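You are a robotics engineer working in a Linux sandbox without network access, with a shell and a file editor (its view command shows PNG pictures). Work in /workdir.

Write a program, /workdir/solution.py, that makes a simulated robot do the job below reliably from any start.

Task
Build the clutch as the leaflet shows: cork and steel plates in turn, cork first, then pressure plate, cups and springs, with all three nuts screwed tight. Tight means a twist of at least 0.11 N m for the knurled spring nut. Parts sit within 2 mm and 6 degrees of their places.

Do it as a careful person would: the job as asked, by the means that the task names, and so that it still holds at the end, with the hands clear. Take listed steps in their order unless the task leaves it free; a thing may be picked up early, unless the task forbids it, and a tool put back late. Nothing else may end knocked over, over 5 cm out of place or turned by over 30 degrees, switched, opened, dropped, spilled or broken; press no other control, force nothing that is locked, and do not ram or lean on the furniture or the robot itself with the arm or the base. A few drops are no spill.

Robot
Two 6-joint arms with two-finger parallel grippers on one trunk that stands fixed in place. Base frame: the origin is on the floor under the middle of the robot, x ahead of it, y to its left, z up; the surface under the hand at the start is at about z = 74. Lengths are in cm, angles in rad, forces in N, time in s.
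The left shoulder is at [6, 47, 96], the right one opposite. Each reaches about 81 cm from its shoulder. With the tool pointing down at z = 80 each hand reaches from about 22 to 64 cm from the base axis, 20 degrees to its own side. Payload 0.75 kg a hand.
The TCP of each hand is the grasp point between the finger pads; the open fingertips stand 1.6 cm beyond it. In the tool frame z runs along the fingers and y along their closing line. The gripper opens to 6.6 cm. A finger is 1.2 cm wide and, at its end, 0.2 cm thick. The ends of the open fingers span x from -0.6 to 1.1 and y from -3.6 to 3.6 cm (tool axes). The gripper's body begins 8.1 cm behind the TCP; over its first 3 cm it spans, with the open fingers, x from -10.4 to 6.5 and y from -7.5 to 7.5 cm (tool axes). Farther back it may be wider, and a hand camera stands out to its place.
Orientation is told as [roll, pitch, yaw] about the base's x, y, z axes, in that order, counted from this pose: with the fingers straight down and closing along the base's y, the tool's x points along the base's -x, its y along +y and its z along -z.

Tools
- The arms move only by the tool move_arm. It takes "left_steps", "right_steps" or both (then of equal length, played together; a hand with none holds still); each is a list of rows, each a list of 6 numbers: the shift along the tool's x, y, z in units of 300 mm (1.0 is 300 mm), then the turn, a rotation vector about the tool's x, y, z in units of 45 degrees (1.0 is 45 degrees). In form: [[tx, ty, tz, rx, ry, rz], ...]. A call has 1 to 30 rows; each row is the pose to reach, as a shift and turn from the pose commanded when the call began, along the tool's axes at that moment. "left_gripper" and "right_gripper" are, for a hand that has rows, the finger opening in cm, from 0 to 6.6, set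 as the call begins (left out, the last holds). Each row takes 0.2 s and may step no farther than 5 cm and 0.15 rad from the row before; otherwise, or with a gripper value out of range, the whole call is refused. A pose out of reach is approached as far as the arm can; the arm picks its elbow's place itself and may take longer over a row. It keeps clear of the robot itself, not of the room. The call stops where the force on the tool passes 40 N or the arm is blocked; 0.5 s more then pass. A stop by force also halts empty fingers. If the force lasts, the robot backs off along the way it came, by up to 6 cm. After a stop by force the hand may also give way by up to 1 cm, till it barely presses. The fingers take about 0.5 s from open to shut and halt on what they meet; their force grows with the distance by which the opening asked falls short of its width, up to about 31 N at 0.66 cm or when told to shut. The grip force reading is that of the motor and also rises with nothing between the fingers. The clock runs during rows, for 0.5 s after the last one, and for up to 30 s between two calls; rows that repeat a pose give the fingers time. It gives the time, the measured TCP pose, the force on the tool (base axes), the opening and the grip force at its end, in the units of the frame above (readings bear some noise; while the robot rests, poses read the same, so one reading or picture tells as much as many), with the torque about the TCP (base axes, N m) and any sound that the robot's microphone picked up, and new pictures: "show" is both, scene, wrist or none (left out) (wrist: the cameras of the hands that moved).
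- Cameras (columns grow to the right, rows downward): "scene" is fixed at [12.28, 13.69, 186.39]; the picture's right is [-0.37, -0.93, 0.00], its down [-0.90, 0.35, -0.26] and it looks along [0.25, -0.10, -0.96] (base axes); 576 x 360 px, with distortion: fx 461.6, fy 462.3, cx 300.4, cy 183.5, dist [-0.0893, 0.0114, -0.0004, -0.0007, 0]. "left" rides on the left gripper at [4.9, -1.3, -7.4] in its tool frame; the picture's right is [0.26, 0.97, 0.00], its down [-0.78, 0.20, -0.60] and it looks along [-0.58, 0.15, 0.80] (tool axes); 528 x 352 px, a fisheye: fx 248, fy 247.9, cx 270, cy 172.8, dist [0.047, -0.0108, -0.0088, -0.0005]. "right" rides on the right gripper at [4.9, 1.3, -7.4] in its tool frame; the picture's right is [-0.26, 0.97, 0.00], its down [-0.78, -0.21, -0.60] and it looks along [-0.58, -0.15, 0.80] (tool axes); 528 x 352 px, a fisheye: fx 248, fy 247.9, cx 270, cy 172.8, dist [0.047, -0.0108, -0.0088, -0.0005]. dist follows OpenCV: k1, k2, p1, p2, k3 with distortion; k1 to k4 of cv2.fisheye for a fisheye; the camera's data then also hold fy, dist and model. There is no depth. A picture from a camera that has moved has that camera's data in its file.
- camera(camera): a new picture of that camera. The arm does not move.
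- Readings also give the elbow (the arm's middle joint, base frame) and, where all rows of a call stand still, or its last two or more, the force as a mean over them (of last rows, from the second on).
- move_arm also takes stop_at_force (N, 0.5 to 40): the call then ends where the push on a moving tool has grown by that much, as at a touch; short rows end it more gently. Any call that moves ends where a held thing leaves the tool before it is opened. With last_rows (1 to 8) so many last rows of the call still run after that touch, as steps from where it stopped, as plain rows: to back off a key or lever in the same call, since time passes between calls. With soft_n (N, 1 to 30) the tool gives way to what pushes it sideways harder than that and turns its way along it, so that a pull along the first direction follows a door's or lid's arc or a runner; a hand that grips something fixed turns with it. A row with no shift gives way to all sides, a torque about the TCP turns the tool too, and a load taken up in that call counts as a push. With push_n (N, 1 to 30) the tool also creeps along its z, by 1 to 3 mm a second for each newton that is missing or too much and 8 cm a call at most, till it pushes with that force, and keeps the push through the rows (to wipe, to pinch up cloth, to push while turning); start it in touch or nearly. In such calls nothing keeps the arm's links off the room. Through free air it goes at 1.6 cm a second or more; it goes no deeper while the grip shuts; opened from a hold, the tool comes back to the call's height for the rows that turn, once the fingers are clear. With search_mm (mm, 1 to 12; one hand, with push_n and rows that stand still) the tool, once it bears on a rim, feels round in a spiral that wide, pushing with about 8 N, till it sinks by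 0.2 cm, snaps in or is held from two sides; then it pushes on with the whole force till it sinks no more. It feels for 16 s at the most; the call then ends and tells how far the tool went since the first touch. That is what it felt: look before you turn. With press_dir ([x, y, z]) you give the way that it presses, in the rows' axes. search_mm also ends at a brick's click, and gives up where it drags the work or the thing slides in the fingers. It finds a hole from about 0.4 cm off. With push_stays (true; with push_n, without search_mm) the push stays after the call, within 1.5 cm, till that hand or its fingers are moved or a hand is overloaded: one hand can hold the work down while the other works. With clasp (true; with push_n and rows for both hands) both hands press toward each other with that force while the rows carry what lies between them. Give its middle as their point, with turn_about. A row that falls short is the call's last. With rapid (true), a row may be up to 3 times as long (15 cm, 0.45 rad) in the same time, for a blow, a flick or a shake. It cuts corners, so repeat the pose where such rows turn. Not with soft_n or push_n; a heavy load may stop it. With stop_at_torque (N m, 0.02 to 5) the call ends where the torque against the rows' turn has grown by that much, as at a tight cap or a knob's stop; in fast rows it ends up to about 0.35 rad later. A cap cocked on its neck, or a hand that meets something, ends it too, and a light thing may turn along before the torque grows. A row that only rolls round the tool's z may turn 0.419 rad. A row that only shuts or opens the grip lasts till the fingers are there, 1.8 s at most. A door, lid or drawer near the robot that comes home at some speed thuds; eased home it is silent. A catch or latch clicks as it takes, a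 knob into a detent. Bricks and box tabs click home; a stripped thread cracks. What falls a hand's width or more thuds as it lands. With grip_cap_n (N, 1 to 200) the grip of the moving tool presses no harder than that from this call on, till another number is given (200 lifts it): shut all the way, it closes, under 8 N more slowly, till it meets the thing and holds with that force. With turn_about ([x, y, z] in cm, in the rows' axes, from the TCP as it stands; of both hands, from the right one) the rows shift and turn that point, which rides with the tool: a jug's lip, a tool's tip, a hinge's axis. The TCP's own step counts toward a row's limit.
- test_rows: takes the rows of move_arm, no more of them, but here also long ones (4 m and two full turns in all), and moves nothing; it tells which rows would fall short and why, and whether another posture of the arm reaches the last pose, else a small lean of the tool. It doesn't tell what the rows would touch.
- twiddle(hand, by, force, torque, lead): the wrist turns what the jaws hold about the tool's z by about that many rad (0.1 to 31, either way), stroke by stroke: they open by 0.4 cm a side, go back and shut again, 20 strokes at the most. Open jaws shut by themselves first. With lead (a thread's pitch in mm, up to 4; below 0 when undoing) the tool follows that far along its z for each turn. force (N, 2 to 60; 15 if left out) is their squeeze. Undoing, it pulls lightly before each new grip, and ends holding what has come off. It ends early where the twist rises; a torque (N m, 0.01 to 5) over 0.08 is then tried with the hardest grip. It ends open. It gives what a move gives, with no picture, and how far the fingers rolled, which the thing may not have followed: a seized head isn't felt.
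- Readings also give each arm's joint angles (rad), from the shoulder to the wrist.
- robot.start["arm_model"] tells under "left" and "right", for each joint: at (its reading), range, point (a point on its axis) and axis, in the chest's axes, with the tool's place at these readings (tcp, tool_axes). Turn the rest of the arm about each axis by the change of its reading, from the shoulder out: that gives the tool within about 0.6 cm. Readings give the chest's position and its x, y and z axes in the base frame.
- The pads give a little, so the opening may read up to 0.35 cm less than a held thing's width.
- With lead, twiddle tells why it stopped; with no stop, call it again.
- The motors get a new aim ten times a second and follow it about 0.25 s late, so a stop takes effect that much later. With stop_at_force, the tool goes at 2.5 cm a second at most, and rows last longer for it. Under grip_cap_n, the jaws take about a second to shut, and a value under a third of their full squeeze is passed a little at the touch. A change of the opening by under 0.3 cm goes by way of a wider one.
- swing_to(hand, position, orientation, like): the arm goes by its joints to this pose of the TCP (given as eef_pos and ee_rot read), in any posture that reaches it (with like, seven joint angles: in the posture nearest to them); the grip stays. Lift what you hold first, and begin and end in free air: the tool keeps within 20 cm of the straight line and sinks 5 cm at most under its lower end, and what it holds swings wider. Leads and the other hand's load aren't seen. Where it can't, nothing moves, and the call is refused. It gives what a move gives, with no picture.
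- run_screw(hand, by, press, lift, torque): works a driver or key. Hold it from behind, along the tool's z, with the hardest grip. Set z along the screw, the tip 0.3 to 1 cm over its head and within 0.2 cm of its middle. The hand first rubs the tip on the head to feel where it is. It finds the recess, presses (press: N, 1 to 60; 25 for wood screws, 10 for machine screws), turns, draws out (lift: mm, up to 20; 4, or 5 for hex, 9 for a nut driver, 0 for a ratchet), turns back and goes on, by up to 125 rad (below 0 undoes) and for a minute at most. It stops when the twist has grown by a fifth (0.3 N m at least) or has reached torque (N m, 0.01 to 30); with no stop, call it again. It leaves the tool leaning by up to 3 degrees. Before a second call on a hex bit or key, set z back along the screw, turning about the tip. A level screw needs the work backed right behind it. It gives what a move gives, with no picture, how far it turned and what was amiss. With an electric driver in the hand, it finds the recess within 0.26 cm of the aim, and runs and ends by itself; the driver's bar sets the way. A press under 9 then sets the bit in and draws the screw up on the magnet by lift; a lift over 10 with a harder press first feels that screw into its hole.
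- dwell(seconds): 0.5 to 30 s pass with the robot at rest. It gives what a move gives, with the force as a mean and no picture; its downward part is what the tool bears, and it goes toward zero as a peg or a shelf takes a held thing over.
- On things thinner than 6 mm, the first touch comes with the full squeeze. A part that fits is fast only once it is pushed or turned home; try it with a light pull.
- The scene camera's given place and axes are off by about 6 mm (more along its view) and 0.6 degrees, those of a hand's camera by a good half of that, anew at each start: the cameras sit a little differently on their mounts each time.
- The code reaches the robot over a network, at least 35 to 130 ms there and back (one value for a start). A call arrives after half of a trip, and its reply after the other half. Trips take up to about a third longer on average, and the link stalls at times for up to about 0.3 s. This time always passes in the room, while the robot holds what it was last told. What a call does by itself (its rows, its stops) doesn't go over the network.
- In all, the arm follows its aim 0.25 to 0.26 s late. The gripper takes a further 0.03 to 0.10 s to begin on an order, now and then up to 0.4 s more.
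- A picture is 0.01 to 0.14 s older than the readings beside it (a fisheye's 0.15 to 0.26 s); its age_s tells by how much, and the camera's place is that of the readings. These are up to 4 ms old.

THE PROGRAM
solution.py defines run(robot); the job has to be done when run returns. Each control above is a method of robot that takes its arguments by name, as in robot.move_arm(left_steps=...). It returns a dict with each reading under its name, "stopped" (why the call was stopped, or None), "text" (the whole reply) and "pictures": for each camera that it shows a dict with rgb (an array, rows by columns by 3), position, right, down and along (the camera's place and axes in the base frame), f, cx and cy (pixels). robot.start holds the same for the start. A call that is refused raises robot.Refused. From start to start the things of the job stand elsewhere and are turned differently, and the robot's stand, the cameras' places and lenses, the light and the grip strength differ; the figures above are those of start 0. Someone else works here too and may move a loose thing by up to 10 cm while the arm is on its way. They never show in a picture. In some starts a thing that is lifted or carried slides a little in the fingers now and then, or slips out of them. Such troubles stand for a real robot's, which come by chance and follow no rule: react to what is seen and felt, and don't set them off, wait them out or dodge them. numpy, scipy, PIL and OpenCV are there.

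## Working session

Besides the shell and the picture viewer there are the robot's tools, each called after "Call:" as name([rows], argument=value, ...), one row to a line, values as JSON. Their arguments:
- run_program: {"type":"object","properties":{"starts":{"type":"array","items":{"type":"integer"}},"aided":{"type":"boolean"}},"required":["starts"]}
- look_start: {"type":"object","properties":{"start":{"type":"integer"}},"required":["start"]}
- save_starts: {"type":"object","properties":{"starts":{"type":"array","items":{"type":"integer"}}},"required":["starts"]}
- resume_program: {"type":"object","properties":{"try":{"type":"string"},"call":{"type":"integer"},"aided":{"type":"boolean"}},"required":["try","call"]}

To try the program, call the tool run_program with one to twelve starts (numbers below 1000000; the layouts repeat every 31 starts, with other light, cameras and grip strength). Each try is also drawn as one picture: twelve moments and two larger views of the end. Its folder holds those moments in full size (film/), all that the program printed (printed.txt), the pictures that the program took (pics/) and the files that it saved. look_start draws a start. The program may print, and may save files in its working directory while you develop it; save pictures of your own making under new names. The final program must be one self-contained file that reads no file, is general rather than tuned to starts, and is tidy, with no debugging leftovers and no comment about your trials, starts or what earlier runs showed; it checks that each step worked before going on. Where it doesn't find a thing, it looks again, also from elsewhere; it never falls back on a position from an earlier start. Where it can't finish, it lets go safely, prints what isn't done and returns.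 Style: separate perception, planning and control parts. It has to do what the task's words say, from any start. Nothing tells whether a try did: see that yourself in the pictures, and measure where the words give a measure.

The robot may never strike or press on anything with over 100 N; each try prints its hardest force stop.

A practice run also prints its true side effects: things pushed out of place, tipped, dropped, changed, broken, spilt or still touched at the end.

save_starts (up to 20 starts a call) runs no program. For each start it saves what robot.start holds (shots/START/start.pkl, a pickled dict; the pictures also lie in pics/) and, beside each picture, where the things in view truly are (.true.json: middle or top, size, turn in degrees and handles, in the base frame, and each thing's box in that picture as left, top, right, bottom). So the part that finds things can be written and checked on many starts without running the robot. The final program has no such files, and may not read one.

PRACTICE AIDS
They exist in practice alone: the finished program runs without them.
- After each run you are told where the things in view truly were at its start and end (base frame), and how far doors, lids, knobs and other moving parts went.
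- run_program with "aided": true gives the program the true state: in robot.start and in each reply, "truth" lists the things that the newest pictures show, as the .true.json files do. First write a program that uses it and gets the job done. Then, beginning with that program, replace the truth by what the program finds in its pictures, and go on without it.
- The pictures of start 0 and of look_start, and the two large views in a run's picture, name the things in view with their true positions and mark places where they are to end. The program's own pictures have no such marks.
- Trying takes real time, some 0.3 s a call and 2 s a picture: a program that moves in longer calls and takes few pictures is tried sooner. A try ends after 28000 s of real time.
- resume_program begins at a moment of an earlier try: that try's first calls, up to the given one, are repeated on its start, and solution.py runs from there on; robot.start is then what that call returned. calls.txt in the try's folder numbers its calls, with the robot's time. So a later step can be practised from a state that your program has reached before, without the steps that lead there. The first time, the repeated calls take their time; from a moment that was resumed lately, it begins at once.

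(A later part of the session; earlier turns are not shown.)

```bash
cd /workdir; cat src/i_plan.py src/k_arm.py
```

```text
# --------------------------------------------------------------------------
# Planning: which hand takes a part, how, and where to
# --------------------------------------------------------------------------

Hold = namedtuple("Hold", "tool pinch width lean")
Seat = namedtuple("Seat", "shape pose stud")
Move = namedtuple("Move", "cost hand hold grasp place")
Plan = namedtuple("Plan", "cost move last")
NO_MOVE = Move(np.inf, None, None, None, None)
ROOM = 0.7
TIP = np.array([0.3, 0, Fingertips.end])
NUT_PINCH = np.array([0.24, 0, Fingertips.end - 0.45])


def hold_at(point, yaw, lean, depth, width, across=0.3):
    """A hold with a point of the part between the pads, so deep in from the fingertips."""
    rotation, pinch = pointing(yaw, lean, yaw), np.array([across, 0, Fingertips.end - depth])
    return Hold(pose(rotation, point - rotation @ pinch), pinch, width, lean)


def holds(shape):
    """The ways to hold a part, apart from those that its symmetry adds."""
    if isinstance(shape, PressurePlate):
        return [hold_at(0.95 * UP, yaw, lean, 0.45, 2 * shape.knob)
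                for yaw in np.arange(0, 120, 15) * DEG for lean in np.array([0, 15, 30, 42]) * DEG]
    if isinstance(shape, Plate):
        angle, outer = (0, shape.tab_end) if isinstance(shape, CorkPlate) else (np.pi / 6, shape.outer)
        point = (outer + shape.inner) / 2 * heading(angle) - shape.thick / 2 * UP
        return [hold_at(point, angle + side * np.pi / 2, lean, shape.thick / 2 + 0.2, outer - shape.inner)
                for side in (-1, 1) for lean in np.array([0, 8, 15, 22, 30, -15]) * DEG]
    return [hold_at((shape.top - shape.grip) * UP, 0, lean * DEG, 0.3 + 0.1 * (lean == 0), 2 * shape.rim,
                    0.24 if isinstance(shape, Nut) and not lean else 0.3)
            for lean in (0, 15, 30, 40, 48, 60, 75, 90, -15, -30, -40, -48, -60, -75, -90)]


def turns(shape):
    """The turns that leave a part as it is."""
    count = shape.symmetry or 24
    spins = [pose(rot_z(2 * np.pi * k / count)) for k in range(count)]
    flipped = [pose(rot_x(np.pi)) @ spin for spin in spins]
    return spins + flipped if shape.reversible else spins


def seats(basket):
    """Where the parts belong in the basket's frame, in the order of the leaflet."""
    places, level = [], basket.floor
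    for shape in [CorkPlate(), SteelPlate()] * 3 + [CorkPlate(), PressurePlate()]:
        level += shape.thick
        yaw = {CorkPlate: 0, SteelPlate: np.pi / 6, PressurePlate: basket.first_stud}[type(shape)]
        places.append(Seat(shape, flat_pose(0, 0, level, yaw), None))
    cup_bottom = level + Cup.flange - Cup.length
    for shape, bottom in ((Cup(), cup_bottom), (Spring(), cup_bottom + Cup.floor), (Nut(), basket.stud_top)):
        places += [Seat(shape, flat_pose(*stud, bottom - shape.bottom), k) for k, stud in enumerate(basket.studs())]
    return places


def crowding(gaps, wanted):
    """The cost of fingers that come nearer to things than wanted."""
    if gaps.min() < -0.35:
        return np.inf
    return 3 * max(wanted - gaps.min(), 0) + 6 * max(-gaps.min(), 0) + np.maximum(wanted - gaps, 0).sum() / 10


class Planner:
    """Chooses hands, holds and resting places."""

    HOVER, REGRASP = 4.5, 2.0
    NUT_HEIGHT, MOST_SKEW = 8.8, 17 * DEG

    def __init__(self, scene, space):
        self.scene, self.space = scene, space

    def reach_cost(self, hand, tool):
        if tool[2, 2] > -0.45:
            return np.inf
        return max(self.space.strain(hand, tool), self.space.strain(hand, raised(tool, self.HOVER)))

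    def cheapest(self, hand, tools, room_cost):
        """The best of some tool poses: first by reach, then by the room for the hand."""
        best = (np.inf, None)
        for cost, k in sorted((self.reach_cost(hand, tool), k) for k, tool in enumerate(tools)):
            if cost >= best[0]:
                break
            best = min(best, (cost + room_cost(tools[k]), k), key=first)
        return best

    def on_table(self, hand, hold, part, place):
        """The cost of holding a part at a place on the table, and the part's best turn there."""
        fingers, give = finger_points(hold.width + ROOM), 0.2 * isinstance(part.shape, Plate)

        def room_cost(tool):
            if self.space.clearance(apply(tool, HAND_BODY), [part]) < 0.7:
                return np.inf
            return crowding(self.space.gaps(apply(raised(tool, give), fingers), [part], 1.0), 0.4) + 8 * tool[2, 1] ** 2

        places = [place @ turn for turn in turns(part.shape)]
        cost, k = self.cheapest(hand, [turned @ hold.tool for turned in places], room_cost)
        return cost, None if k is None else places[k]

    def release_height(self, seat, held):
        """How far over its seat a part has to be let go, for the fingertips to stay clear."""
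        basket, tips = self.scene.basket.shape, Fingertips(1.0).corners(1, 0)
        lowest = apply(seat.pose @ inverse(held), tips)[:, 2].min()
        return max(max(basket.hub_top, basket.level) + 0.2 - lowest, seat.shape.drop)

    def in_basket(self, hand, hold, seat):
        """The cost of bringing a part to its seat, and the part's best turn there."""
        basket, fingers = self.scene.basket, finger_points(hold.width + 0.5)

        def room_cost(tool):
            if self.space.clearance(apply(tool, HAND_BODY)) < 0.7:
                return np.inf
            return crowding(basket.shape.close_distance(apply(inverse(basket.pose) @ tool, fingers), seat.stud), 0.25)

        height = self.release_height(seat, inverse(hold.tool))
        places = [seat.pose @ turn for turn in turns(seat.shape) if turn[2, 2] > 0]
        cost, k = self.cheapest(hand, [raised(basket.pose @ place, height) @ hold.tool for place in places], room_cost)
        return cost + abs(hold.lean) * (3 if isinstance(seat.shape, Plate) else 1), None if k is None else places[k]

    def hold_cost(self, hand, hold):
        """Rings are best seen on the side away from the camera; a level hand is the most exact."""
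        return 0.3 * (inverse(hold.tool)[1, 3] * SIDES[hand] < -1) + 0.3 * abs(hold.lean)

    def grasps(self, part, place):
        """For each hand and hold, the cheapest way to hold a part that lies at a place."""
        options = {}
        for hand, (k, hold) in itertools.product(SIDES, enumerate(holds(part.shape))):
            cost, turned = self.on_table(hand, hold, part, place)
            if np.isfinite(cost):
                options[hand, k] = Move(cost + self.hold_cost(hand, hold), hand, hold, turned, None)
        return options

    def direct(self, grasps, seat_costs):
        return min((move._replace(cost=move.cost + seat_costs[key][0], place=seat_costs[key][1])
                    for key, move in grasps.items()), key=first, default=NO_MOVE)

    def seat_costs(self, seat):
        return {(hand, k): self.in_basket(hand, hold, seat)
                for hand in SIDES for k, hold in enumerate(holds(seat.shape))}

    def carry(self, grasps, part, place):
        """The cheapest way to set a part down at a place."""
        best = NO_MOVE
        for move in sorted(grasps.values(), key=first):
            if move.cost < best.cost:
                cost, turned = self.on_table(move.hand, move.hold, part, place)
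                best = min(best, move._replace(cost=move.cost + cost, place=turned), key=first)
        return best

    def is_free(self, part, place, footprint):
        return self.space.clearance(apply(place, footprint), [part]) > 0.25

    def level_feet(self, spacing, footing, room):
        """Points on the table and the trays that have level footing, and room that is nowhere higher."""
        scene, feet = self.scene, []
        spots = itertools.product(np.arange(Scene.WORKPLACE[0][0] + room, 13, spacing), np.arange(-42, 43, spacing), [0])
        for point in apply(scene.middle(), list(spots)):
            level = scene.support(point)
            if all(scene.support(point + footing * heading(k * np.pi / 4)) == level for k in range(8)):
                feet.append(np.array([*point[:2], level]))
        return feet

    def stations(self, part):
        """Free places at which a part can rest upright, each with a cost; a plate is best raised off its ground."""
        shape = part.shape
        if isinstance(shape, Sleeve):
            places = [(0, flat_pose(*foot - shape.bottom * UP)) for foot in self.level_feet(3, 1.5, 4)]
            radii = (0.1, 0.8, 1.6, 2.4)
        else:
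            places = [(0, tray.pose @ flat_pose(*spot, Tray.rail_top + shape.thick))
                      for tray in self.scene.trays.values() for spot in tray.shape.rests()]
            places += [(1, flat_pose(*foot + shape.thick * UP)) for foot in self.level_feet(1.5, 1.5, 4.5)]
            radii = np.arange(shape.size, shape.inner - 1, -0.5)
        footprint = np.concatenate([arc(radius, shape.bottom + 0.3, 6 + int(14 * radius))[0] for radius in radii])
        others = [other for other in self.scene.parts if other is not part and isinstance(other.shape, Plate)]
        return [(cost, place) for cost, place in places if self.is_free(part, place, footprint)
                and all(apart(place, other.pose) > other.shape.size + shape.size for other in others)]

    def spread(self, stations, rank, count):
        """The best ranked stations that lie some way from each other."""
        chosen = []
        for cost, place in sorted(stations, key=lambda station: station[0] + rank(station[1][:3, 3])):
            if len(chosen) < count and all(apart(place, other) > 4 or cost != extra for extra, other in chosen):
                chosen.append((cost, place))
        return chosen

    def handy(self, stations, hands, count):
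        """The stations that lie best for all of some hands."""
        shoulders = [self.space.calibration.linkage[hand].shoulder for hand in hands]
        return self.spread(stations, lambda point: 0.15 * max(
            abs(np.hypot(*(point - shoulder)[:2]) - 45) for shoulder in shoulders), count)

    def by_station(self, part, grasps, seat_costs, stations, best):
        """The best plan that sets a part down at one of some stations, if it betters the best so far."""
        yaws = np.arange(0, 1, 0.25) * 2 * np.pi / part.shape.symmetry if part.shape.symmetry else [0]
        for (extra, station), yaw in itertools.product(stations, yaws):
            place = station @ pose(rot_z(yaw))
            move = self.carry(grasps, part, place)
            if move.cost + extra + self.REGRASP < best.cost:
                cost = move.cost + extra + self.REGRASP + self.direct(self.grasps(part, place), seat_costs).cost
                best = min(best, Plan(cost, move, False), key=first)
        return best

    def to_seat(self, part, seat):
        """The best plan for bringing a part to its seat: its cost, its first move, and whether that is the last."""
        grasps, seat_costs = self.grasps(part, part.pose), self.seat_costs(seat)
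        move = self.direct(grasps, seat_costs)
        best = Plan(move.cost, move, True)
        if best.cost < min(cost for cost, _ in seat_costs.values()) + self.REGRASP + 0.5 or not grasps:
            return best
        fitting = {hand for (hand, _), (cost, _) in seat_costs.items() if np.isfinite(cost)}
        stations = self.stations(part)
        for hands in {frozenset([hand, other]) for hand in fitting for other, _ in grasps}:
            best = self.by_station(part, grasps, seat_costs, self.handy(stations, hands, 5), best)
        if best.cost > 9 and isinstance(part.shape, Sleeve):
            best = min(best, self.lay_down(part, grasps), key=first)
        return best

    def lay_down(self, part, grasps):
        """A plan that first lays a small part where it is easy to stand up: with its top toward the shoulder."""
        best = NO_MOVE
        for hand in {hand for hand, _ in grasps}:
            for _, place in self.handy(self.stations(part), [hand], 4):
                foot = place[:3, 3] + part.shape.bottom * UP
                lying = flat_pose(*foot, self.space.bearing(hand, foot) + np.pi) @ part.shape.rests()[2]
                if apart(lying, part.pose) > 2 or lying[:3, 2] @ part.pose[:3, 2] < 0.8:
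                    best = min(best, self.carry(grasps, part, lying), key=first)
        return Plan(best.cost + 3 * self.REGRASP, best, False)

    def aside(self, part):
        """The cheapest move of a plate to a free place."""
        grasps = self.grasps(part, part.pose)
        stations = [station for station in self.stations(part) if apart(station[1], part.pose) > 10.5]
        return min((self.carry(grasps, part, place) for hand in {hand for hand, _ in grasps}
                    for _, place in self.handy(stations, [hand], 5)), key=first, default=NO_MOVE)

    def resting_place(self, hand, hold, part):
        """The pose in which to set down a part that a hand holds."""
        best = (np.inf, None)
        for extra, place in self.handy(self.stations(part), [hand], 8):
            cost, turned = self.on_table(hand, hold, part, place)
            best = min(best, (cost + extra, turned), key=first)
        if best[1] is None:
            raise Impasse("there is no place to set the %s down" % part.shape.name)
        return best[1]

    def touch(self, point):
        """The hand and the pose with which to set shut fingertips on a point in the basket's frame."""
        basket, fingers, options = self.scene.basket, finger_points(0), []

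        def room_cost(tool):
            return (crowding(basket.shape.close_distance(apply(inverse(basket.pose) @ tool, fingers)), 0.2)
                    + 2 * (1 + tool[2, 2]))

        for hand in SIDES:
            tip = apply(basket.pose, point)
            turned = [pointing(yaw, lean, self.space.bearing(hand, tip))
                      for yaw in np.arange(0, 360, 15) * DEG for lean in np.array([0, 12, 24, 36]) * DEG]
            tools = [pose(rotation, tip - rotation @ TIP) for rotation in turned]
            cost, k = self.cheapest(hand, tools, room_cost)
            options += [] if k is None else [(cost, hand, tools[k])]
        if not options:
            raise Impasse("a part that hangs in the basket is out of reach")
        return min(options, key=first)[1:]

    def nut_grip(self, hand, seat, sweep=0.0):
        """The most upright pose round a nut on its stud that can swivel by `sweep` either way; it is so swivelled."""
        point = apply(self.scene.basket.pose, (*seat.pose[:2, 3], self.NUT_HEIGHT))
        bearing = self.space.bearing(hand, point)
        for lean in np.arange(0, 46, 1.5) * DEG:
            rotation = pointing(bearing, lean, bearing)
            tool = pose(rotation, point - rotation @ NUT_PINCH)
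            if all(self.space.calibration.joints(hand, raised(swivelled(tool, NUT_PINCH, angle), rise))[2] > 0.36
                   for angle in (-sweep, sweep) for rise in (0, 1)):
                break
        return swivelled(tool, NUT_PINCH, sweep)

    def nut_hand(self, seat):
        return min(SIDES, key=lambda hand: self.nut_grip(hand, seat)[2, 2]
                   + 1e-4 * np.linalg.norm(self.scene.basket.pose[:3, 3] - self.space.calibration.linkage[hand].shoulder))

    def nut_stroke(self, hand, seat):
        """How far the wrist can roll either way with a nut: the pads must stay about upright, and the hand clear."""
        middle = self.nut_grip(hand, seat)
        for angle in np.arange(0.5, 2.61, 0.1):
            tools = [rolled(middle, NUT_PINCH, side * (angle + 0.1)) for side in (-1, 1)]
            if any(abs(tool[2, 1]) > np.sin(self.MOST_SKEW) or self.space.clearance(apply(tool, HAND_BODY)) < 0.7
                   for tool in tools):
                break
        return angle


# --------------------------------------------------------------------------
# Control: one arm
# --------------------------------------------------------------------------

class Arm:
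    """Moves one hand to true poses.

    A joint follows its aim only once that lies beyond the joint's friction (PLAY) and its
    sag, so the aims are led by that much; `slack` is where each aim lies within the play.
    """

    PLAY = np.array([4.0, 5.0, 5.0, 2.5, 2.5, 4.0]) * 1e-3
    LOADED_PLAY = np.array([0.0, 0.011, 0.0, 0.0, 0.0, 0.0])
    LIGHT = np.array([0, 0, 0, 1, 1, 1])
    SAG = np.array([-0.022, -0.02, 0.0])
    ROW_SHIFT, ROW_TURN, MOST_ROWS = 4.0, 0.13, 30

    def __init__(self, robot, hand, calibration):
        self.robot, self.hand, self.calibration = robot, hand, calibration
        self.linkage = calibration.linkage[hand]
        self.slack, self.lag = np.zeros(6), np.zeros(6)
        self.read(robot.start)

    def read(self, reply):
        self.joints = self.linkage.joints(read_tool(reply, self.hand))
        self.gap = reply[self.hand + "_finger_gap"]
        self.torque = np.array(reply[self.hand + "_wrist_torque"])
        self.reply = reply

    def tool(self):
        return self.calibration.tool(self.hand, self.joints)

    def joints_for(self, tool):
        return self.calibration.joints(self.hand, tool, 0.15)

    def holds(self):
        """Whether something keeps the shut fingers apart."""
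        return self.gap > 0.5

    def play(self, joints):
        return self.PLAY + self.LOADED_PLAY * self.linkage.levers(joints)[0]

    def aim(self, joints, slack):
        aim = joints + slack
        aim[Calibration.SAGGING] += self.SAG * self.linkage.levers(joints)
        return aim

    def aims(self, path):
        """The poses to command for passing through joint readings, and the readings and slack at the end."""
        slack, before = self.slack * self.LIGHT, self.joints
        poses = [self.linkage.forward(self.aim(self.joints, self.slack))]
        for joints in path:
            moving = np.abs(joints - before) > 4e-4
            slack = np.where(moving, self.play(joints) * np.sign(joints - before), slack)
            before = np.where(moving, joints, before)
            last, following = poses[-1], self.linkage.forward(self.aim(before, slack))
            step = step_between(last, following)
            count = 1 + int(max(np.linalg.norm(step[:3]) / 4.9, np.linalg.norm(step[3:]) / 0.147))
            poses += [blend(last, following, (k + 1) / count) for k in range(count)]
        return poses, before, slack

    def send(self, steps, gap=None, **options):
        """Plays steps from the commanded pose, in cm and rad along the tool's axes."""
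        rows = [list(np.r_[step[:3] / 30, step[3:] / (np.pi / 4)]) for step in np.array(steps, float)]
        if gap is not None:
            options[self.hand + "_gripper"] = float(np.clip(gap, 0, 6.6))
        try:
            self.read(self.robot.move_arm(**{self.hand + "_steps": rows}, **options))
        except self.robot.Refused as refusal:
            raise Setback("a move was refused: %s" % refusal) from refusal

    def follow(self, path, gap=None, rest=0, **options):
        """Passes through joint readings, one a row, and stays at the last for `rest` more rows."""
        poses, joints, slack = self.aims(path)
        if len(poses) - 1 + rest > self.MOST_ROWS:
            part = min(len(path) * 2 // 3, self.MOST_ROWS - 4)
            self.follow(path[:part], gap, **{**options, "show": "none"})
            return self.follow(path[part:], None, rest, **options)
        self.send([step_between(poses[0], aim) for aim in poses[1:] + poses[-1:] * rest], gap, **options)
        self.lag = slack + joints - self.joints
        self.slack = np.clip(self.lag, -self.play(joints), self.play(joints))
        self.heed_stop()

    def heed_block(self):
        """Notes that the last move fell short because the hand met something."""
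        self.slack = self.lag

    def heed_stop(self):
        """A stop puts the aims where the joints are; any but the asked one on torque is a setback."""
        if self.reply["stopped"]:
            self.slack = self.joints - self.aim(self.joints, 0)
            if "torque grew" not in self.reply["stopped"]:
                raise Setback(self.reply["stopped"])

    def roll(self, angle, pivot, stride=0.4, **options):
        """Turns the wrist alone, about a line along the fingers; this shakes the other joints to their aims."""
        count = 1 + int(abs(angle) / stride)
        self.send([np.r_[0, 0, 0, 0, 0, angle * (k + 1) / count] for k in range(count)],
                  turn_about=[float(pivot[0]), float(pivot[1]), 0.0], **options)
        self.slack = self.slack * np.exp(-(angle / 3) ** 2)
        self.slack[5] = np.sign(angle) * self.PLAY[5]
        self.heed_stop()

    def swivel(self, angle, pivot, **options):
        """Turns the hand slowly clockwise about the vertical through a riding point."""
        shares = np.linspace(0, 1, 2 + int(abs(angle) / 0.07))[1:]
        self.follow([self.joints_for(swivelled(self.tool(), pivot, share * angle)) for share in shares], **options)

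    def rub(self, tool, shifts):
        """Presses toward a pose that lies within something, and moves about there."""
        path = [self.joints_for(shifted(tool, shift)) for shift in [np.zeros(3)] + shifts]
        self.follow(np.repeat(path, 2, axis=0))
        self.heed_block()

    def rows_for(self, start, end, stride):
        step = step_between(start, end)
        return 1 + int(max(np.linalg.norm(step[:3]) / stride, np.linalg.norm(step[3:]) / self.ROW_TURN))

    def glide(self, tool, stride=2.0, **options):
        """Goes straight to a pose."""
        start = self.tool()
        count = self.rows_for(start, tool, stride)
        self.follow([self.joints_for(blend(start, tool, (k + 1) / count)) for k in range(count)], **options)

    def travel(self, waypoints, **options):
        """Goes through joint readings, easing in and out."""
        corners = np.array([self.joints] + list(waypoints))
        fine = np.concatenate([np.linspace(a, b, 20, endpoint=False) for a, b in zip(corners, corners[1:])]
                              + [corners[-1:]])
        tools = [self.linkage.forward(joints) for joints in fine]
        steps = np.array([step_between(a, b) for a, b in zip(tools, tools[1:])])
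        costs = np.maximum(np.linalg.norm(steps[:, :3], axis=1) / self.ROW_SHIFT,
                           np.linalg.norm(steps[:, 3:], axis=1) / self.ROW_TURN) + 1e-9
        progress = np.r_[0, np.cumsum(costs)]
        count = int(progress[-1] + 3)
        pace = np.minimum(np.minimum(np.arange(count), np.arange(count)[::-1]) * 0.35 + 0.3, 1.0)
        marks = np.cumsum(pace) / pace.sum() * progress[-1]
        self.follow(np.array([np.interp(marks, progress, column) for column in fine.T]).T, **options)

    def miss(self, tool, point):
        """How far a point that rides with the tool is from where a pose would put it, and the turn about the vertical."""
        return self.miss_at(self.joints, tool, point)

    def miss_at(self, joints, tool, point):
        now = self.calibration.tool(self.hand, joints)
        return np.r_[apply(tool, point) - apply(now, point), turn_vector(tool[:3, :3] @ now[:3, :3].T)[2]]

    def edge(self, tool, point, stride=1.0, **options):
        """Brings a riding point to its place: the height by the arm, the rest by the wrist, which has little play."""
        rise = self.miss(tool, point)[2]
        joints = self.joints_for(raised(self.tool(), rise)) if abs(rise) > 0.12 else self.joints.copy()
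        for _ in range(2):
            axes, pivots = (rows[3:] for rows in self.linkage.axes(joints + self.calibration.offsets(self.hand, joints)))
            answer = np.c_[np.cross(axes, apply(tool, point) - pivots)[:, :2], axes[:, 2]].T
            joints[3:] += np.linalg.solve(answer, self.miss_at(joints, tool, point)[[0, 1, 3]])
        count = 1 + int(max(abs(rise) / stride, np.abs(joints - self.joints).max() / self.ROW_TURN))
        self.follow(np.linspace(self.joints, joints, count + 1)[1:], **options)

    def settle(self, tool, point, within=0.07, tries=4):
        """Corrects the hand till the readings put a riding point over its place."""
        for _ in range(tries):
            miss = self.miss(tool, point)
            if np.hypot(miss[0], miss[1]) < within and abs(miss[3]) < 0.012:
                return
            self.edge(raised(tool, -miss[2]), point)

    def grip(self, gap, **options):
        self.follow([self.joints], gap, rest=2, **options)

    def shot(self):
        """The picture of the last reply."""
        return Shot(self.hand, self.joints, self.gap, self.reply["pictures"][self.hand])
```

```bash
cd /workdir; cat src/l_work.py src/m_survey.py src/n_fit.py
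```

```text
# --------------------------------------------------------------------------
# Control: looking, picking up and putting down
# --------------------------------------------------------------------------

SEE = {"rest": 2, "show": "wrist"}


class Load:
    """A part in a hand, and its pose in the tool's frame."""

    def __init__(self, part, hold, held):
        self.part, self.hold, self.held = part, hold, held
        self.shape = part.shape

    def points(self):
        return apply(self.held, self.shape.extent())

    def foot(self):
        """The middle of the part's underside, in the tool's frame."""
        return apply(self.held, self.shape.bottom * UP)

    def true_hold(self):
        return self.hold._replace(tool=inverse(self.held))


class Worker:
    """Handles the loose parts, with one arm at a time."""

    def __init__(self, robot):
        self.scene = Scene(robot.start)
        self.space = Space(self.scene)
        self.planner = Planner(self.scene, self.space)
        self.arms = {hand: Arm(robot, hand, self.scene.calibration) for hand in SIDES}
        self.arm, self.load = self.arms["left"], None
        self.parked = set()

    def park(self, hand):
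        if hand not in self.parked:
            self.arm = self.arms[hand]
            self.go(pose(DOWNWARD, (32, 50 * SIDES[hand], 100)))
            self.parked.add(hand)

    def use(self, hand):
        """Makes a hand the working one, with the other out of its way."""
        for other in set(SIDES) - {hand}:
            self.park(other)
        self.arm = self.arms[hand]
        self.parked.discard(hand)

    def go(self, tool, **options):
        arm = self.arm
        points = [HAND_BODY, finger_points(max(arm.gap, options.get("gap") or 0))[::3]]
        points += [self.load.points()] if self.load else []
        arm.travel(self.space.route(arm.hand, arm.joints, arm.joints_for(tool), np.concatenate(points)), **options)

    def rise(self, height=Planner.HOVER):
        self.arm.glide(raised(self.arm.tool(), height), 1.5, **SEE)

    def picture(self):
        return self.scene.calibration.picture(self.arm.shot())

    def look(self, target, distance, spin=0.0, slant=0.0, hands=SIDES):
        """Takes a picture of a point with the hand that sees it best; gives None if none does."""
        views = []
        for hand in hands:
            cost, tool = self.space.view(hand, np.asarray(target, float), distance, spin, slant)
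            views.append((cost + 0.25 * (hand != self.arm.hand), hand, tool))
        _, hand, tool = min(views, key=first)
        if tool is None:
            return None
        self.use(hand)
        self.go(tool, gap=6.6, **SEE)
        return self.picture()

    def sight(self, part, reach):
        """Finds a loose part anew in the newest picture, and gives the change of its pose."""
        place = self.scene.refit(self.picture(), part, reach)
        if place is None:
            self.scene.lose(part)
            raise Setback("the %s is not where it was" % part.shape.name)
        change, part.pose = place @ inverse(part.pose), place
        return change

    def pick(self, part, move):
        self.use(move.hand)
        arm, hold = self.arm, move.hold
        tool = move.grasp @ hold.tool
        self.go(raised(tool, Planner.HOVER), gap=max(hold.width + ROOM, 4.0), **SEE)
        tool = self.sight(part, 1.2) @ tool
        arm.glide(raised(tool, 2.0), 1.0, **SEE)
        tool = self.sight(part, 0.4) @ tool
        arm.edge(raised(tool, 1.0), hold.pinch, gap=hold.width + ROOM + 0.3)
        arm.settle(tool, hold.pinch, 0.12)
        arm.edge(tool, hold.pinch)
        note('pick miss', arm.miss(tool, hold.pinch))
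        if arm.miss(tool, hold.pinch)[2] < -0.2:
            arm.edge(tool, hold.pinch)
        arm.settle(tool, hold.pinch, 0.1, 2)
        arm.grip(0)
        note('gap', arm.gap, 'of', hold.width, arm.miss(tool, hold.pinch))
        if abs(arm.gap - hold.width + 0.12) > 0.35:
            arm.grip(max(arm.gap, hold.width) + ROOM)
            self.scene.lose(part)
            raise Setback("the fingers missed the %s" % part.shape.name)
        held = inverse(arm.tool()) @ tool @ inverse(hold.tool)
        held[1, 3] -= apply(held, apply(hold.tool, hold.pinch))[1]
        self.load = Load(part, hold, held)
        self.scene.parts.remove(part)
        self.rise()
        self.check_load(firm=False)

    def check_load(self, firm=True):
        """Finds how the part lies in the fingers now, and gives the picture."""
        load, tool, picture = self.load, self.arm.tool(), self.picture()
        if not self.arm.holds():
            raise Setback("the %s slipped out" % load.shape.name)
        fit = self.scene.refit_held(picture, tool, load.shape, load.held, firm)
        note('held', in_tool(load.held, inverse(tool) @ fit.pose), '%.2f %d gap %.2f' % (fit.support, fit.count, self.arm.gap), tell(fit.pose), true_near(load.shape, fit.pose))
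        load.held, load.part.pose = inverse(tool) @ fit.pose, fit.pose
        return picture

    def let_go(self):
        self.arm.grip(max(self.arm.gap, self.load.hold.width) + 0.5)
        self.load = None

    def put_down(self, place):
        """Sets the held part down; `place` is its pose there."""
        arm, load = self.arm, self.load
        self.go(raised(place, Planner.HOVER) @ inverse(load.held), **SEE)
        self.check_load()
        arm.glide(raised(place, 1.2) @ inverse(load.held), 1.2)
        tool = raised(place, 0.05) @ inverse(load.held)
        arm.edge(tool, load.foot(), 0.5)
        note('put miss', arm.miss(tool, load.foot()))
        if arm.miss(tool, load.foot())[2] < -0.2:
            arm.edge(tool, load.foot(), 0.5)
        load.part.pose = shifted(place, -arm.miss(tool, load.foot())[:3] * (1, 1, 0))
        self.scene.parts.append(load.part)
        self.let_go()
        self.rise()
        self.sight(load.part, 0.8)

    def withdraw(self):
        """Takes the hand up and away from a step that failed; what it still holds is set down."""
        arm, load = self.arm, self.load
        if load and not arm.holds():
            self.scene.leads.append(Thing(load.shape, arm.tool() @ load.held))
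            self.load = None
        if arm.tool()[2, 3] < TABLE + 14:
            self.rise()
        if self.load:
            self.put_down(self.planner.resting_place(arm.hand, load.true_hold(), load.part))


# --------------------------------------------------------------------------
# Control: looking the table over
# --------------------------------------------------------------------------

class Surveyor:
    """Finds the things on the table."""

    # Targets ahead of the table's middle and toward the hand's own side, distances, and turns of the wrist.
    TRAY_VIEWS = [(0, 29, 36, 0.0), (-12, 38, 30, -0.7), (0, 29, 28, -1.6), (0, 29, 28, 1.6)]
    TABLE_VIEWS = [(12, 42, 28, 0.7), (15, 22, 28, 0.0), (14, 4, 28, -0.5), (0, 10, 28, 0.0),
                   (-13, 2, 28, 0.5), (-15, 20, 28, 0.0)]
    EDGE_VIEWS = [(x, y, 22, spin) for x, spin in ((-17, 0.9), (17, -0.9)) for y in (42, 28, 14, 2)[::-x // 17]]

    def __init__(self, worker):
        self.worker, self.scene = worker, worker.scene

    def views(self, hand, views, offset=(0, 0)):
        """Looks at places on the table one after the other, and yields the shots."""
        side = SIDES[hand]
        for x, y, distance, spin in views:
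            target = apply(self.scene.middle(), (x + offset[0], side * (y + offset[1]), 1))
            if self.worker.look(target, distance, side * spin, hands=[hand]):
                yield self.worker.arm.shot()

    def find_tray(self, hand):
        if self.scene.spot_tray(self.worker.arms[hand].shot()):
            return
        for x, y in itertools.product((42, 52), (0, -14, 14)):
            if self.worker.look((x, 10 + 32 * SIDES[hand] + y, TABLE), 38, hands=[hand]):
                if self.scene.spot_tray(self.worker.arm.shot()):
                    return
        raise Setback("the %s tray was not found" % hand)

    def find_basket(self):
        for offset, hand in itertools.product(((0, 0), (-8, 0), (4, 8)), SIDES):
            for _ in self.views(hand, [(0, 0, 34, 0.0)], offset):
                if self.scene.spot_basket(self.worker.picture(), self.scene.middle()[:3, 3], 18):
                    return
        raise Setback("the basket was not found")

    def find_leaflet(self):
        for x, hand in itertools.product((-12, -18), SIDES):
            tool = self.scene.middle() @ pose(pointing(0, 15 * DEG), (x, 10 * SIDES[hand], 28))
            if np.isfinite(self.worker.space.strain(hand, tool)):
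                self.worker.use(hand)
                self.worker.go(tool, **SEE)
                if self.scene.spot_leaflet(self.worker.picture()):
                    return

    def survey(self):
        """Calibrates both arms while they look the table over, and gives their shots."""
        scene, shots = self.scene, []
        for hand in SIDES:
            self.find_tray(hand)
        scene.leaflet = Thing(Leaflet(), scene.middle() @ flat_pose(15, 0, 0))
        for hand in SIDES:
            for views in (self.TRAY_VIEWS, self.TABLE_VIEWS):
                for shot in self.views(hand, views):
                    scene.calibrate(shot)
                    shots.append(shot)
                if not scene.basket:
                    self.find_basket()
                    self.find_leaflet()
        scene.calibration.solve(3)
        return shots

    def take_stock(self):
        """Finds the furniture of the job, and as many of the parts as lie in plain view."""
        scene, shots = self.scene, self.survey()
        for shape, hand in ((PressurePlate(), "right"), (SteelPlate(), "right"), (CorkPlate(), "left")):
            own = [shot for shot in shots if shot.hand == hand][:len(self.TRAY_VIEWS)]
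            self.check(shape, scene.suspect_plates(own, shape, scene.trays[hand].pose[:3, 3], 14)[:5])
        shapes = [Cup(), Nut(), Spring()]
        for shape, suspects in zip(shapes, scene.suspect_sleeves(shots, shapes, scene.middle()[:3, 3], 54)):
            self.check(shape, suspects)

    def check(self, shape, suspects):
        """Takes a close look at places that seem to show a part, as long as one of its kind is missing."""
        scene, is_plate = self.scene, isinstance(shape, Plate)
        for score, place in suspects:
            if scene.missing(shape) <= 0 or not scene.is_new(shape, place):
                continue
            note('suspect', shape.name, '%.2f' % score, tell(place))
            if not (is_plate and score > 0.55):
                picture = self.worker.look(place[:3, 3], shape.close_look, slant=0 if is_plate else 0.45)
                place = scene.identify(picture, shape, place) if picture else None
            if place is not None and scene.is_new(shape, place):
                scene.parts.append(Thing(shape, place))

    def check_shots(self, shots, shape, centre, reach, most):
        """Follows up what some shots seem to show of a kind of part; tells whether one more was found."""
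        scene, before = self.scene, self.scene.missing(shape)
        if shots:
            self.check(shape, (scene.suspect_plates(shots, shape, centre, reach) if isinstance(shape, Plate)
                               else scene.suspect_sleeves(shots, [shape], centre, reach)[0])[:most])
        return scene.missing(shape) < before

    def follow_lead(self, lead):
        """Looks for a part round the place where it was last seen."""
        shots, centre = [], np.array([*lead.pose[:2, 3], TABLE + Tray.top])
        for spin, distance in ((0, 26), (1.4, 26), (-1.4, 32)):
            if self.worker.look(centre, distance, spin, 0.25):
                shots.append(self.worker.arm.shot())
                if self.check_shots(shots, lead.shape, centre, distance - 11, 1 + len(shots)):
                    return True
        return False

    def follow_leads(self):
        while self.scene.leads:
            self.follow_lead(self.scene.leads.pop())

    def search(self, shape):
        """Looks the whole table over for a kind of part, from new places each time."""
        for offset, views in (((0, 0), self.EDGE_VIEWS), ((2, -3), self.TRAY_VIEWS + self.TABLE_VIEWS),
                              ((-3, 5), self.EDGE_VIEWS + self.TRAY_VIEWS)):
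            for hand in SIDES:
                centre = apply(self.scene.middle(), (0, 24 * SIDES[hand], 0))
                if self.check_shots(list(self.views(hand, views, offset)), shape, centre, 32, 5):
                    return True
        return False


# --------------------------------------------------------------------------
# Control: putting a part into the basket
# --------------------------------------------------------------------------

class Fitter:
    """Brings the held part to its seat, by what the hand's camera sees of the part and the basket."""

    DITHER = [(0, 0), (0, 0), (0.12, 0), (-0.12, 0), (0, 0.12), (0, -0.12)]

    def __init__(self, worker):
        self.worker, self.scene, self.planner = worker, worker.scene, worker.planner

    def over_seat(self, place, bottom):
        """The tool's pose with the held part's underside at this height over its place in the basket."""
        load = self.worker.load
        return self.scene.basket.pose @ raised(place, bottom - place[2, 3] - load.shape.bottom) @ inverse(load.held)

    def check_aim(self, settled):
        load = self.worker.load
        seen = self.scene.refit_basket(self.worker.check_load(), [load.part], settled)
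        note('  in basket', tell(inverse(self.scene.basket.pose) @ load.part.pose))
        return seen

    def line_up(self, place, bottom, settled):
        """Takes the held part to a height, and centres it there."""
        arm, load = self.worker.arm, self.worker.load
        arm.edge(self.over_seat(place, bottom), load.foot())
        arm.settle(self.over_seat(place, bottom), load.foot(), 0.1)
        arm.follow([arm.joints], show="wrist")
        if not self.check_aim(settled) and not settled:
            self.scene.basket_lost = True
            raise Setback("the basket is not where it was")
        arm.settle(self.over_seat(place, bottom), load.foot())
        note('lined', arm.miss(self.over_seat(place, bottom), load.foot()))

    def bring(self, seat):
        """Brings the held part to just over the studs, and gives the pose in which it is to go down."""
        worker = self.worker
        place = self.planner.in_basket(worker.arm.hand, worker.load.true_hold(), seat)[1]
        if place is None:
            raise Setback("the %s does not fit in as it is held" % seat.shape.name)
        worker.go(self.over_seat(place, 12.0), **SEE)
        self.check_aim(False)
        worker.arm.glide(self.over_seat(place, 10.2), 1.0)
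        self.line_up(place, Basket.stud_top + 0.6, False)
        return place

    def lower(self, place, bottom):
        """Lowers the held part to a height; tells whether it got there."""
        arm, foot, tool = self.worker.arm, self.worker.load.foot(), self.over_seat(place, bottom)
        arm.edge(tool, foot, 0.5)
        note('lowered', arm.miss(tool, foot))
        if -0.7 < arm.miss(tool, foot)[2] < -0.3:
            arm.edge(tool, foot, 0.5)
            note('lowered', arm.miss(tool, foot))
        if arm.miss(tool, foot)[2] < -0.3:
            arm.heed_block()
        return arm.miss(tool, foot)[2] >= -0.3

    def work_down(self, place, above, bottom, settled):
        """Lowers the held part past an edge; where it catches, it is lifted and tried a little to the side."""
        for count, shift in enumerate(self.DITHER):
            aim = shifted(place, (*shift, 0))
            if count:
                self.line_up(aim, above, settled)
            if self.lower(aim, bottom):
                return
        raise Setback("the %s does not go down" % self.worker.load.shape.name)

    def insert(self, seat):
        worker, shape = self.worker, seat.shape
        place, above = self.bring(seat), Basket.wall_top + 0.45
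        if isinstance(shape, Sleeve):
            self.work_down(place, Basket.stud_top + 0.6, above + 0.2, False)
        self.line_up(place, above, True)
        drop = self.planner.release_height(seat._replace(pose=place), worker.load.held)
        self.work_down(place, above, place[2, 3] + shape.bottom + drop, True)
        load = worker.load
        worker.let_go()
        if isinstance(shape, SteelPlate):
            outward = unit(worker.arm.tool()[:3, :3] @ (-load.held[:3, 3] * (0, 1, 0)))
            worker.arm.edge(shifted(worker.arm.tool(), 0.4 * outward), load.hold.pinch, rest=1)
        worker.rise()

    def hang_of(self, seat, picture):
        """How far the highest side of a part stands over its seat, and the part's pose; None if it is not seen."""
        scene = self.scene
        scene.refit_basket(picture, [Thing(seat.shape, scene.basket.pose @ seat.pose)])
        fit = scene.seat_fit(picture, seat)
        hang = fit.pose[2, 3] - seat.pose[2, 3] + 0.75 * seat.shape.size * np.sin(lean_of(fit.pose))
        note('LAID', seat.shape.name, 'hang %.2f' % hang, tell(fit.pose), 'want', tell(seat.pose), '%.2f %d' % (fit.support, fit.count), true_near(seat.shape, scene.basket.pose @ fit.pose), true_near(Basket, scene.basket.pose))
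        return (hang, fit.pose) if merit(fit) > seat.shape.seated_merit else (None, None)

    def ease_in(self, seat, place):
        """Sets the shut fingers on the highest side of a part that hangs, and draws it to and fro."""
        worker, frame = self.worker, self.scene.basket.pose
        bearing = np.arctan2(-place[1, 2], -place[0, 2])
        point = place[:3, 3] + seat.shape.touch_radius * (heading(bearing) + np.tan(lean_of(place)) * UP)
        point[2] += 0 if isinstance(seat.shape, Plate) else seat.shape.top
        hand, tool = self.planner.touch(point)
        worker.use(hand)
        worker.go(raised(tool, Planner.HOVER), gap=0, **SEE)
        self.scene.refit_basket(worker.picture(), [Thing(seat.shape, frame @ place)])
        arm, tool = worker.arm, self.scene.basket.pose @ inverse(frame) @ tool
        arm.glide(raised(tool, 1.5), 1.0)
        arm.edge(raised(tool, 0.7), TIP)
        arm.settle(tool, TIP, 0.12)
        outward, along = frame[:3, :3] @ heading(bearing), frame[:3, :3] @ heading(bearing + np.pi / 2)
        arm.rub(raised(tool, -0.5), [0.3 * outward, 0.3 * outward + 0.35 * along, 0.3 * outward - 0.35 * along,
                                     -0.2 * outward, 0.2 * outward])
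        note('eased', arm.miss(tool, TIP))
        worker.rise()

    def check_seat(self, seat):
        """Makes sure that a part which was let go sits in its seat, and helps it in if it hangs."""
        worker, frame = self.worker, self.scene.basket.pose
        picture = worker.picture()
        for spin in (0, 1.3, -1.3, 0, 1.3, -1.3):
            hang, place = self.hang_of(seat, picture) if picture else (None, None)
            if hang is not None and hang < seat.shape.most_hang:
                return
            picture = worker.look(apply(frame, seat.pose[:3, 3]), seat.shape.close_look, spin, 0.35)
            hang, place = self.hang_of(seat, picture) if picture else (None, None)
            if hang is not None and hang < seat.shape.most_hang:
                return
            if hang is not None:
                self.ease_in(seat, place)
            picture = worker.picture() if hang is not None else None
        raise Impasse("the %s does not sit in its place" % seat.shape.name)
```

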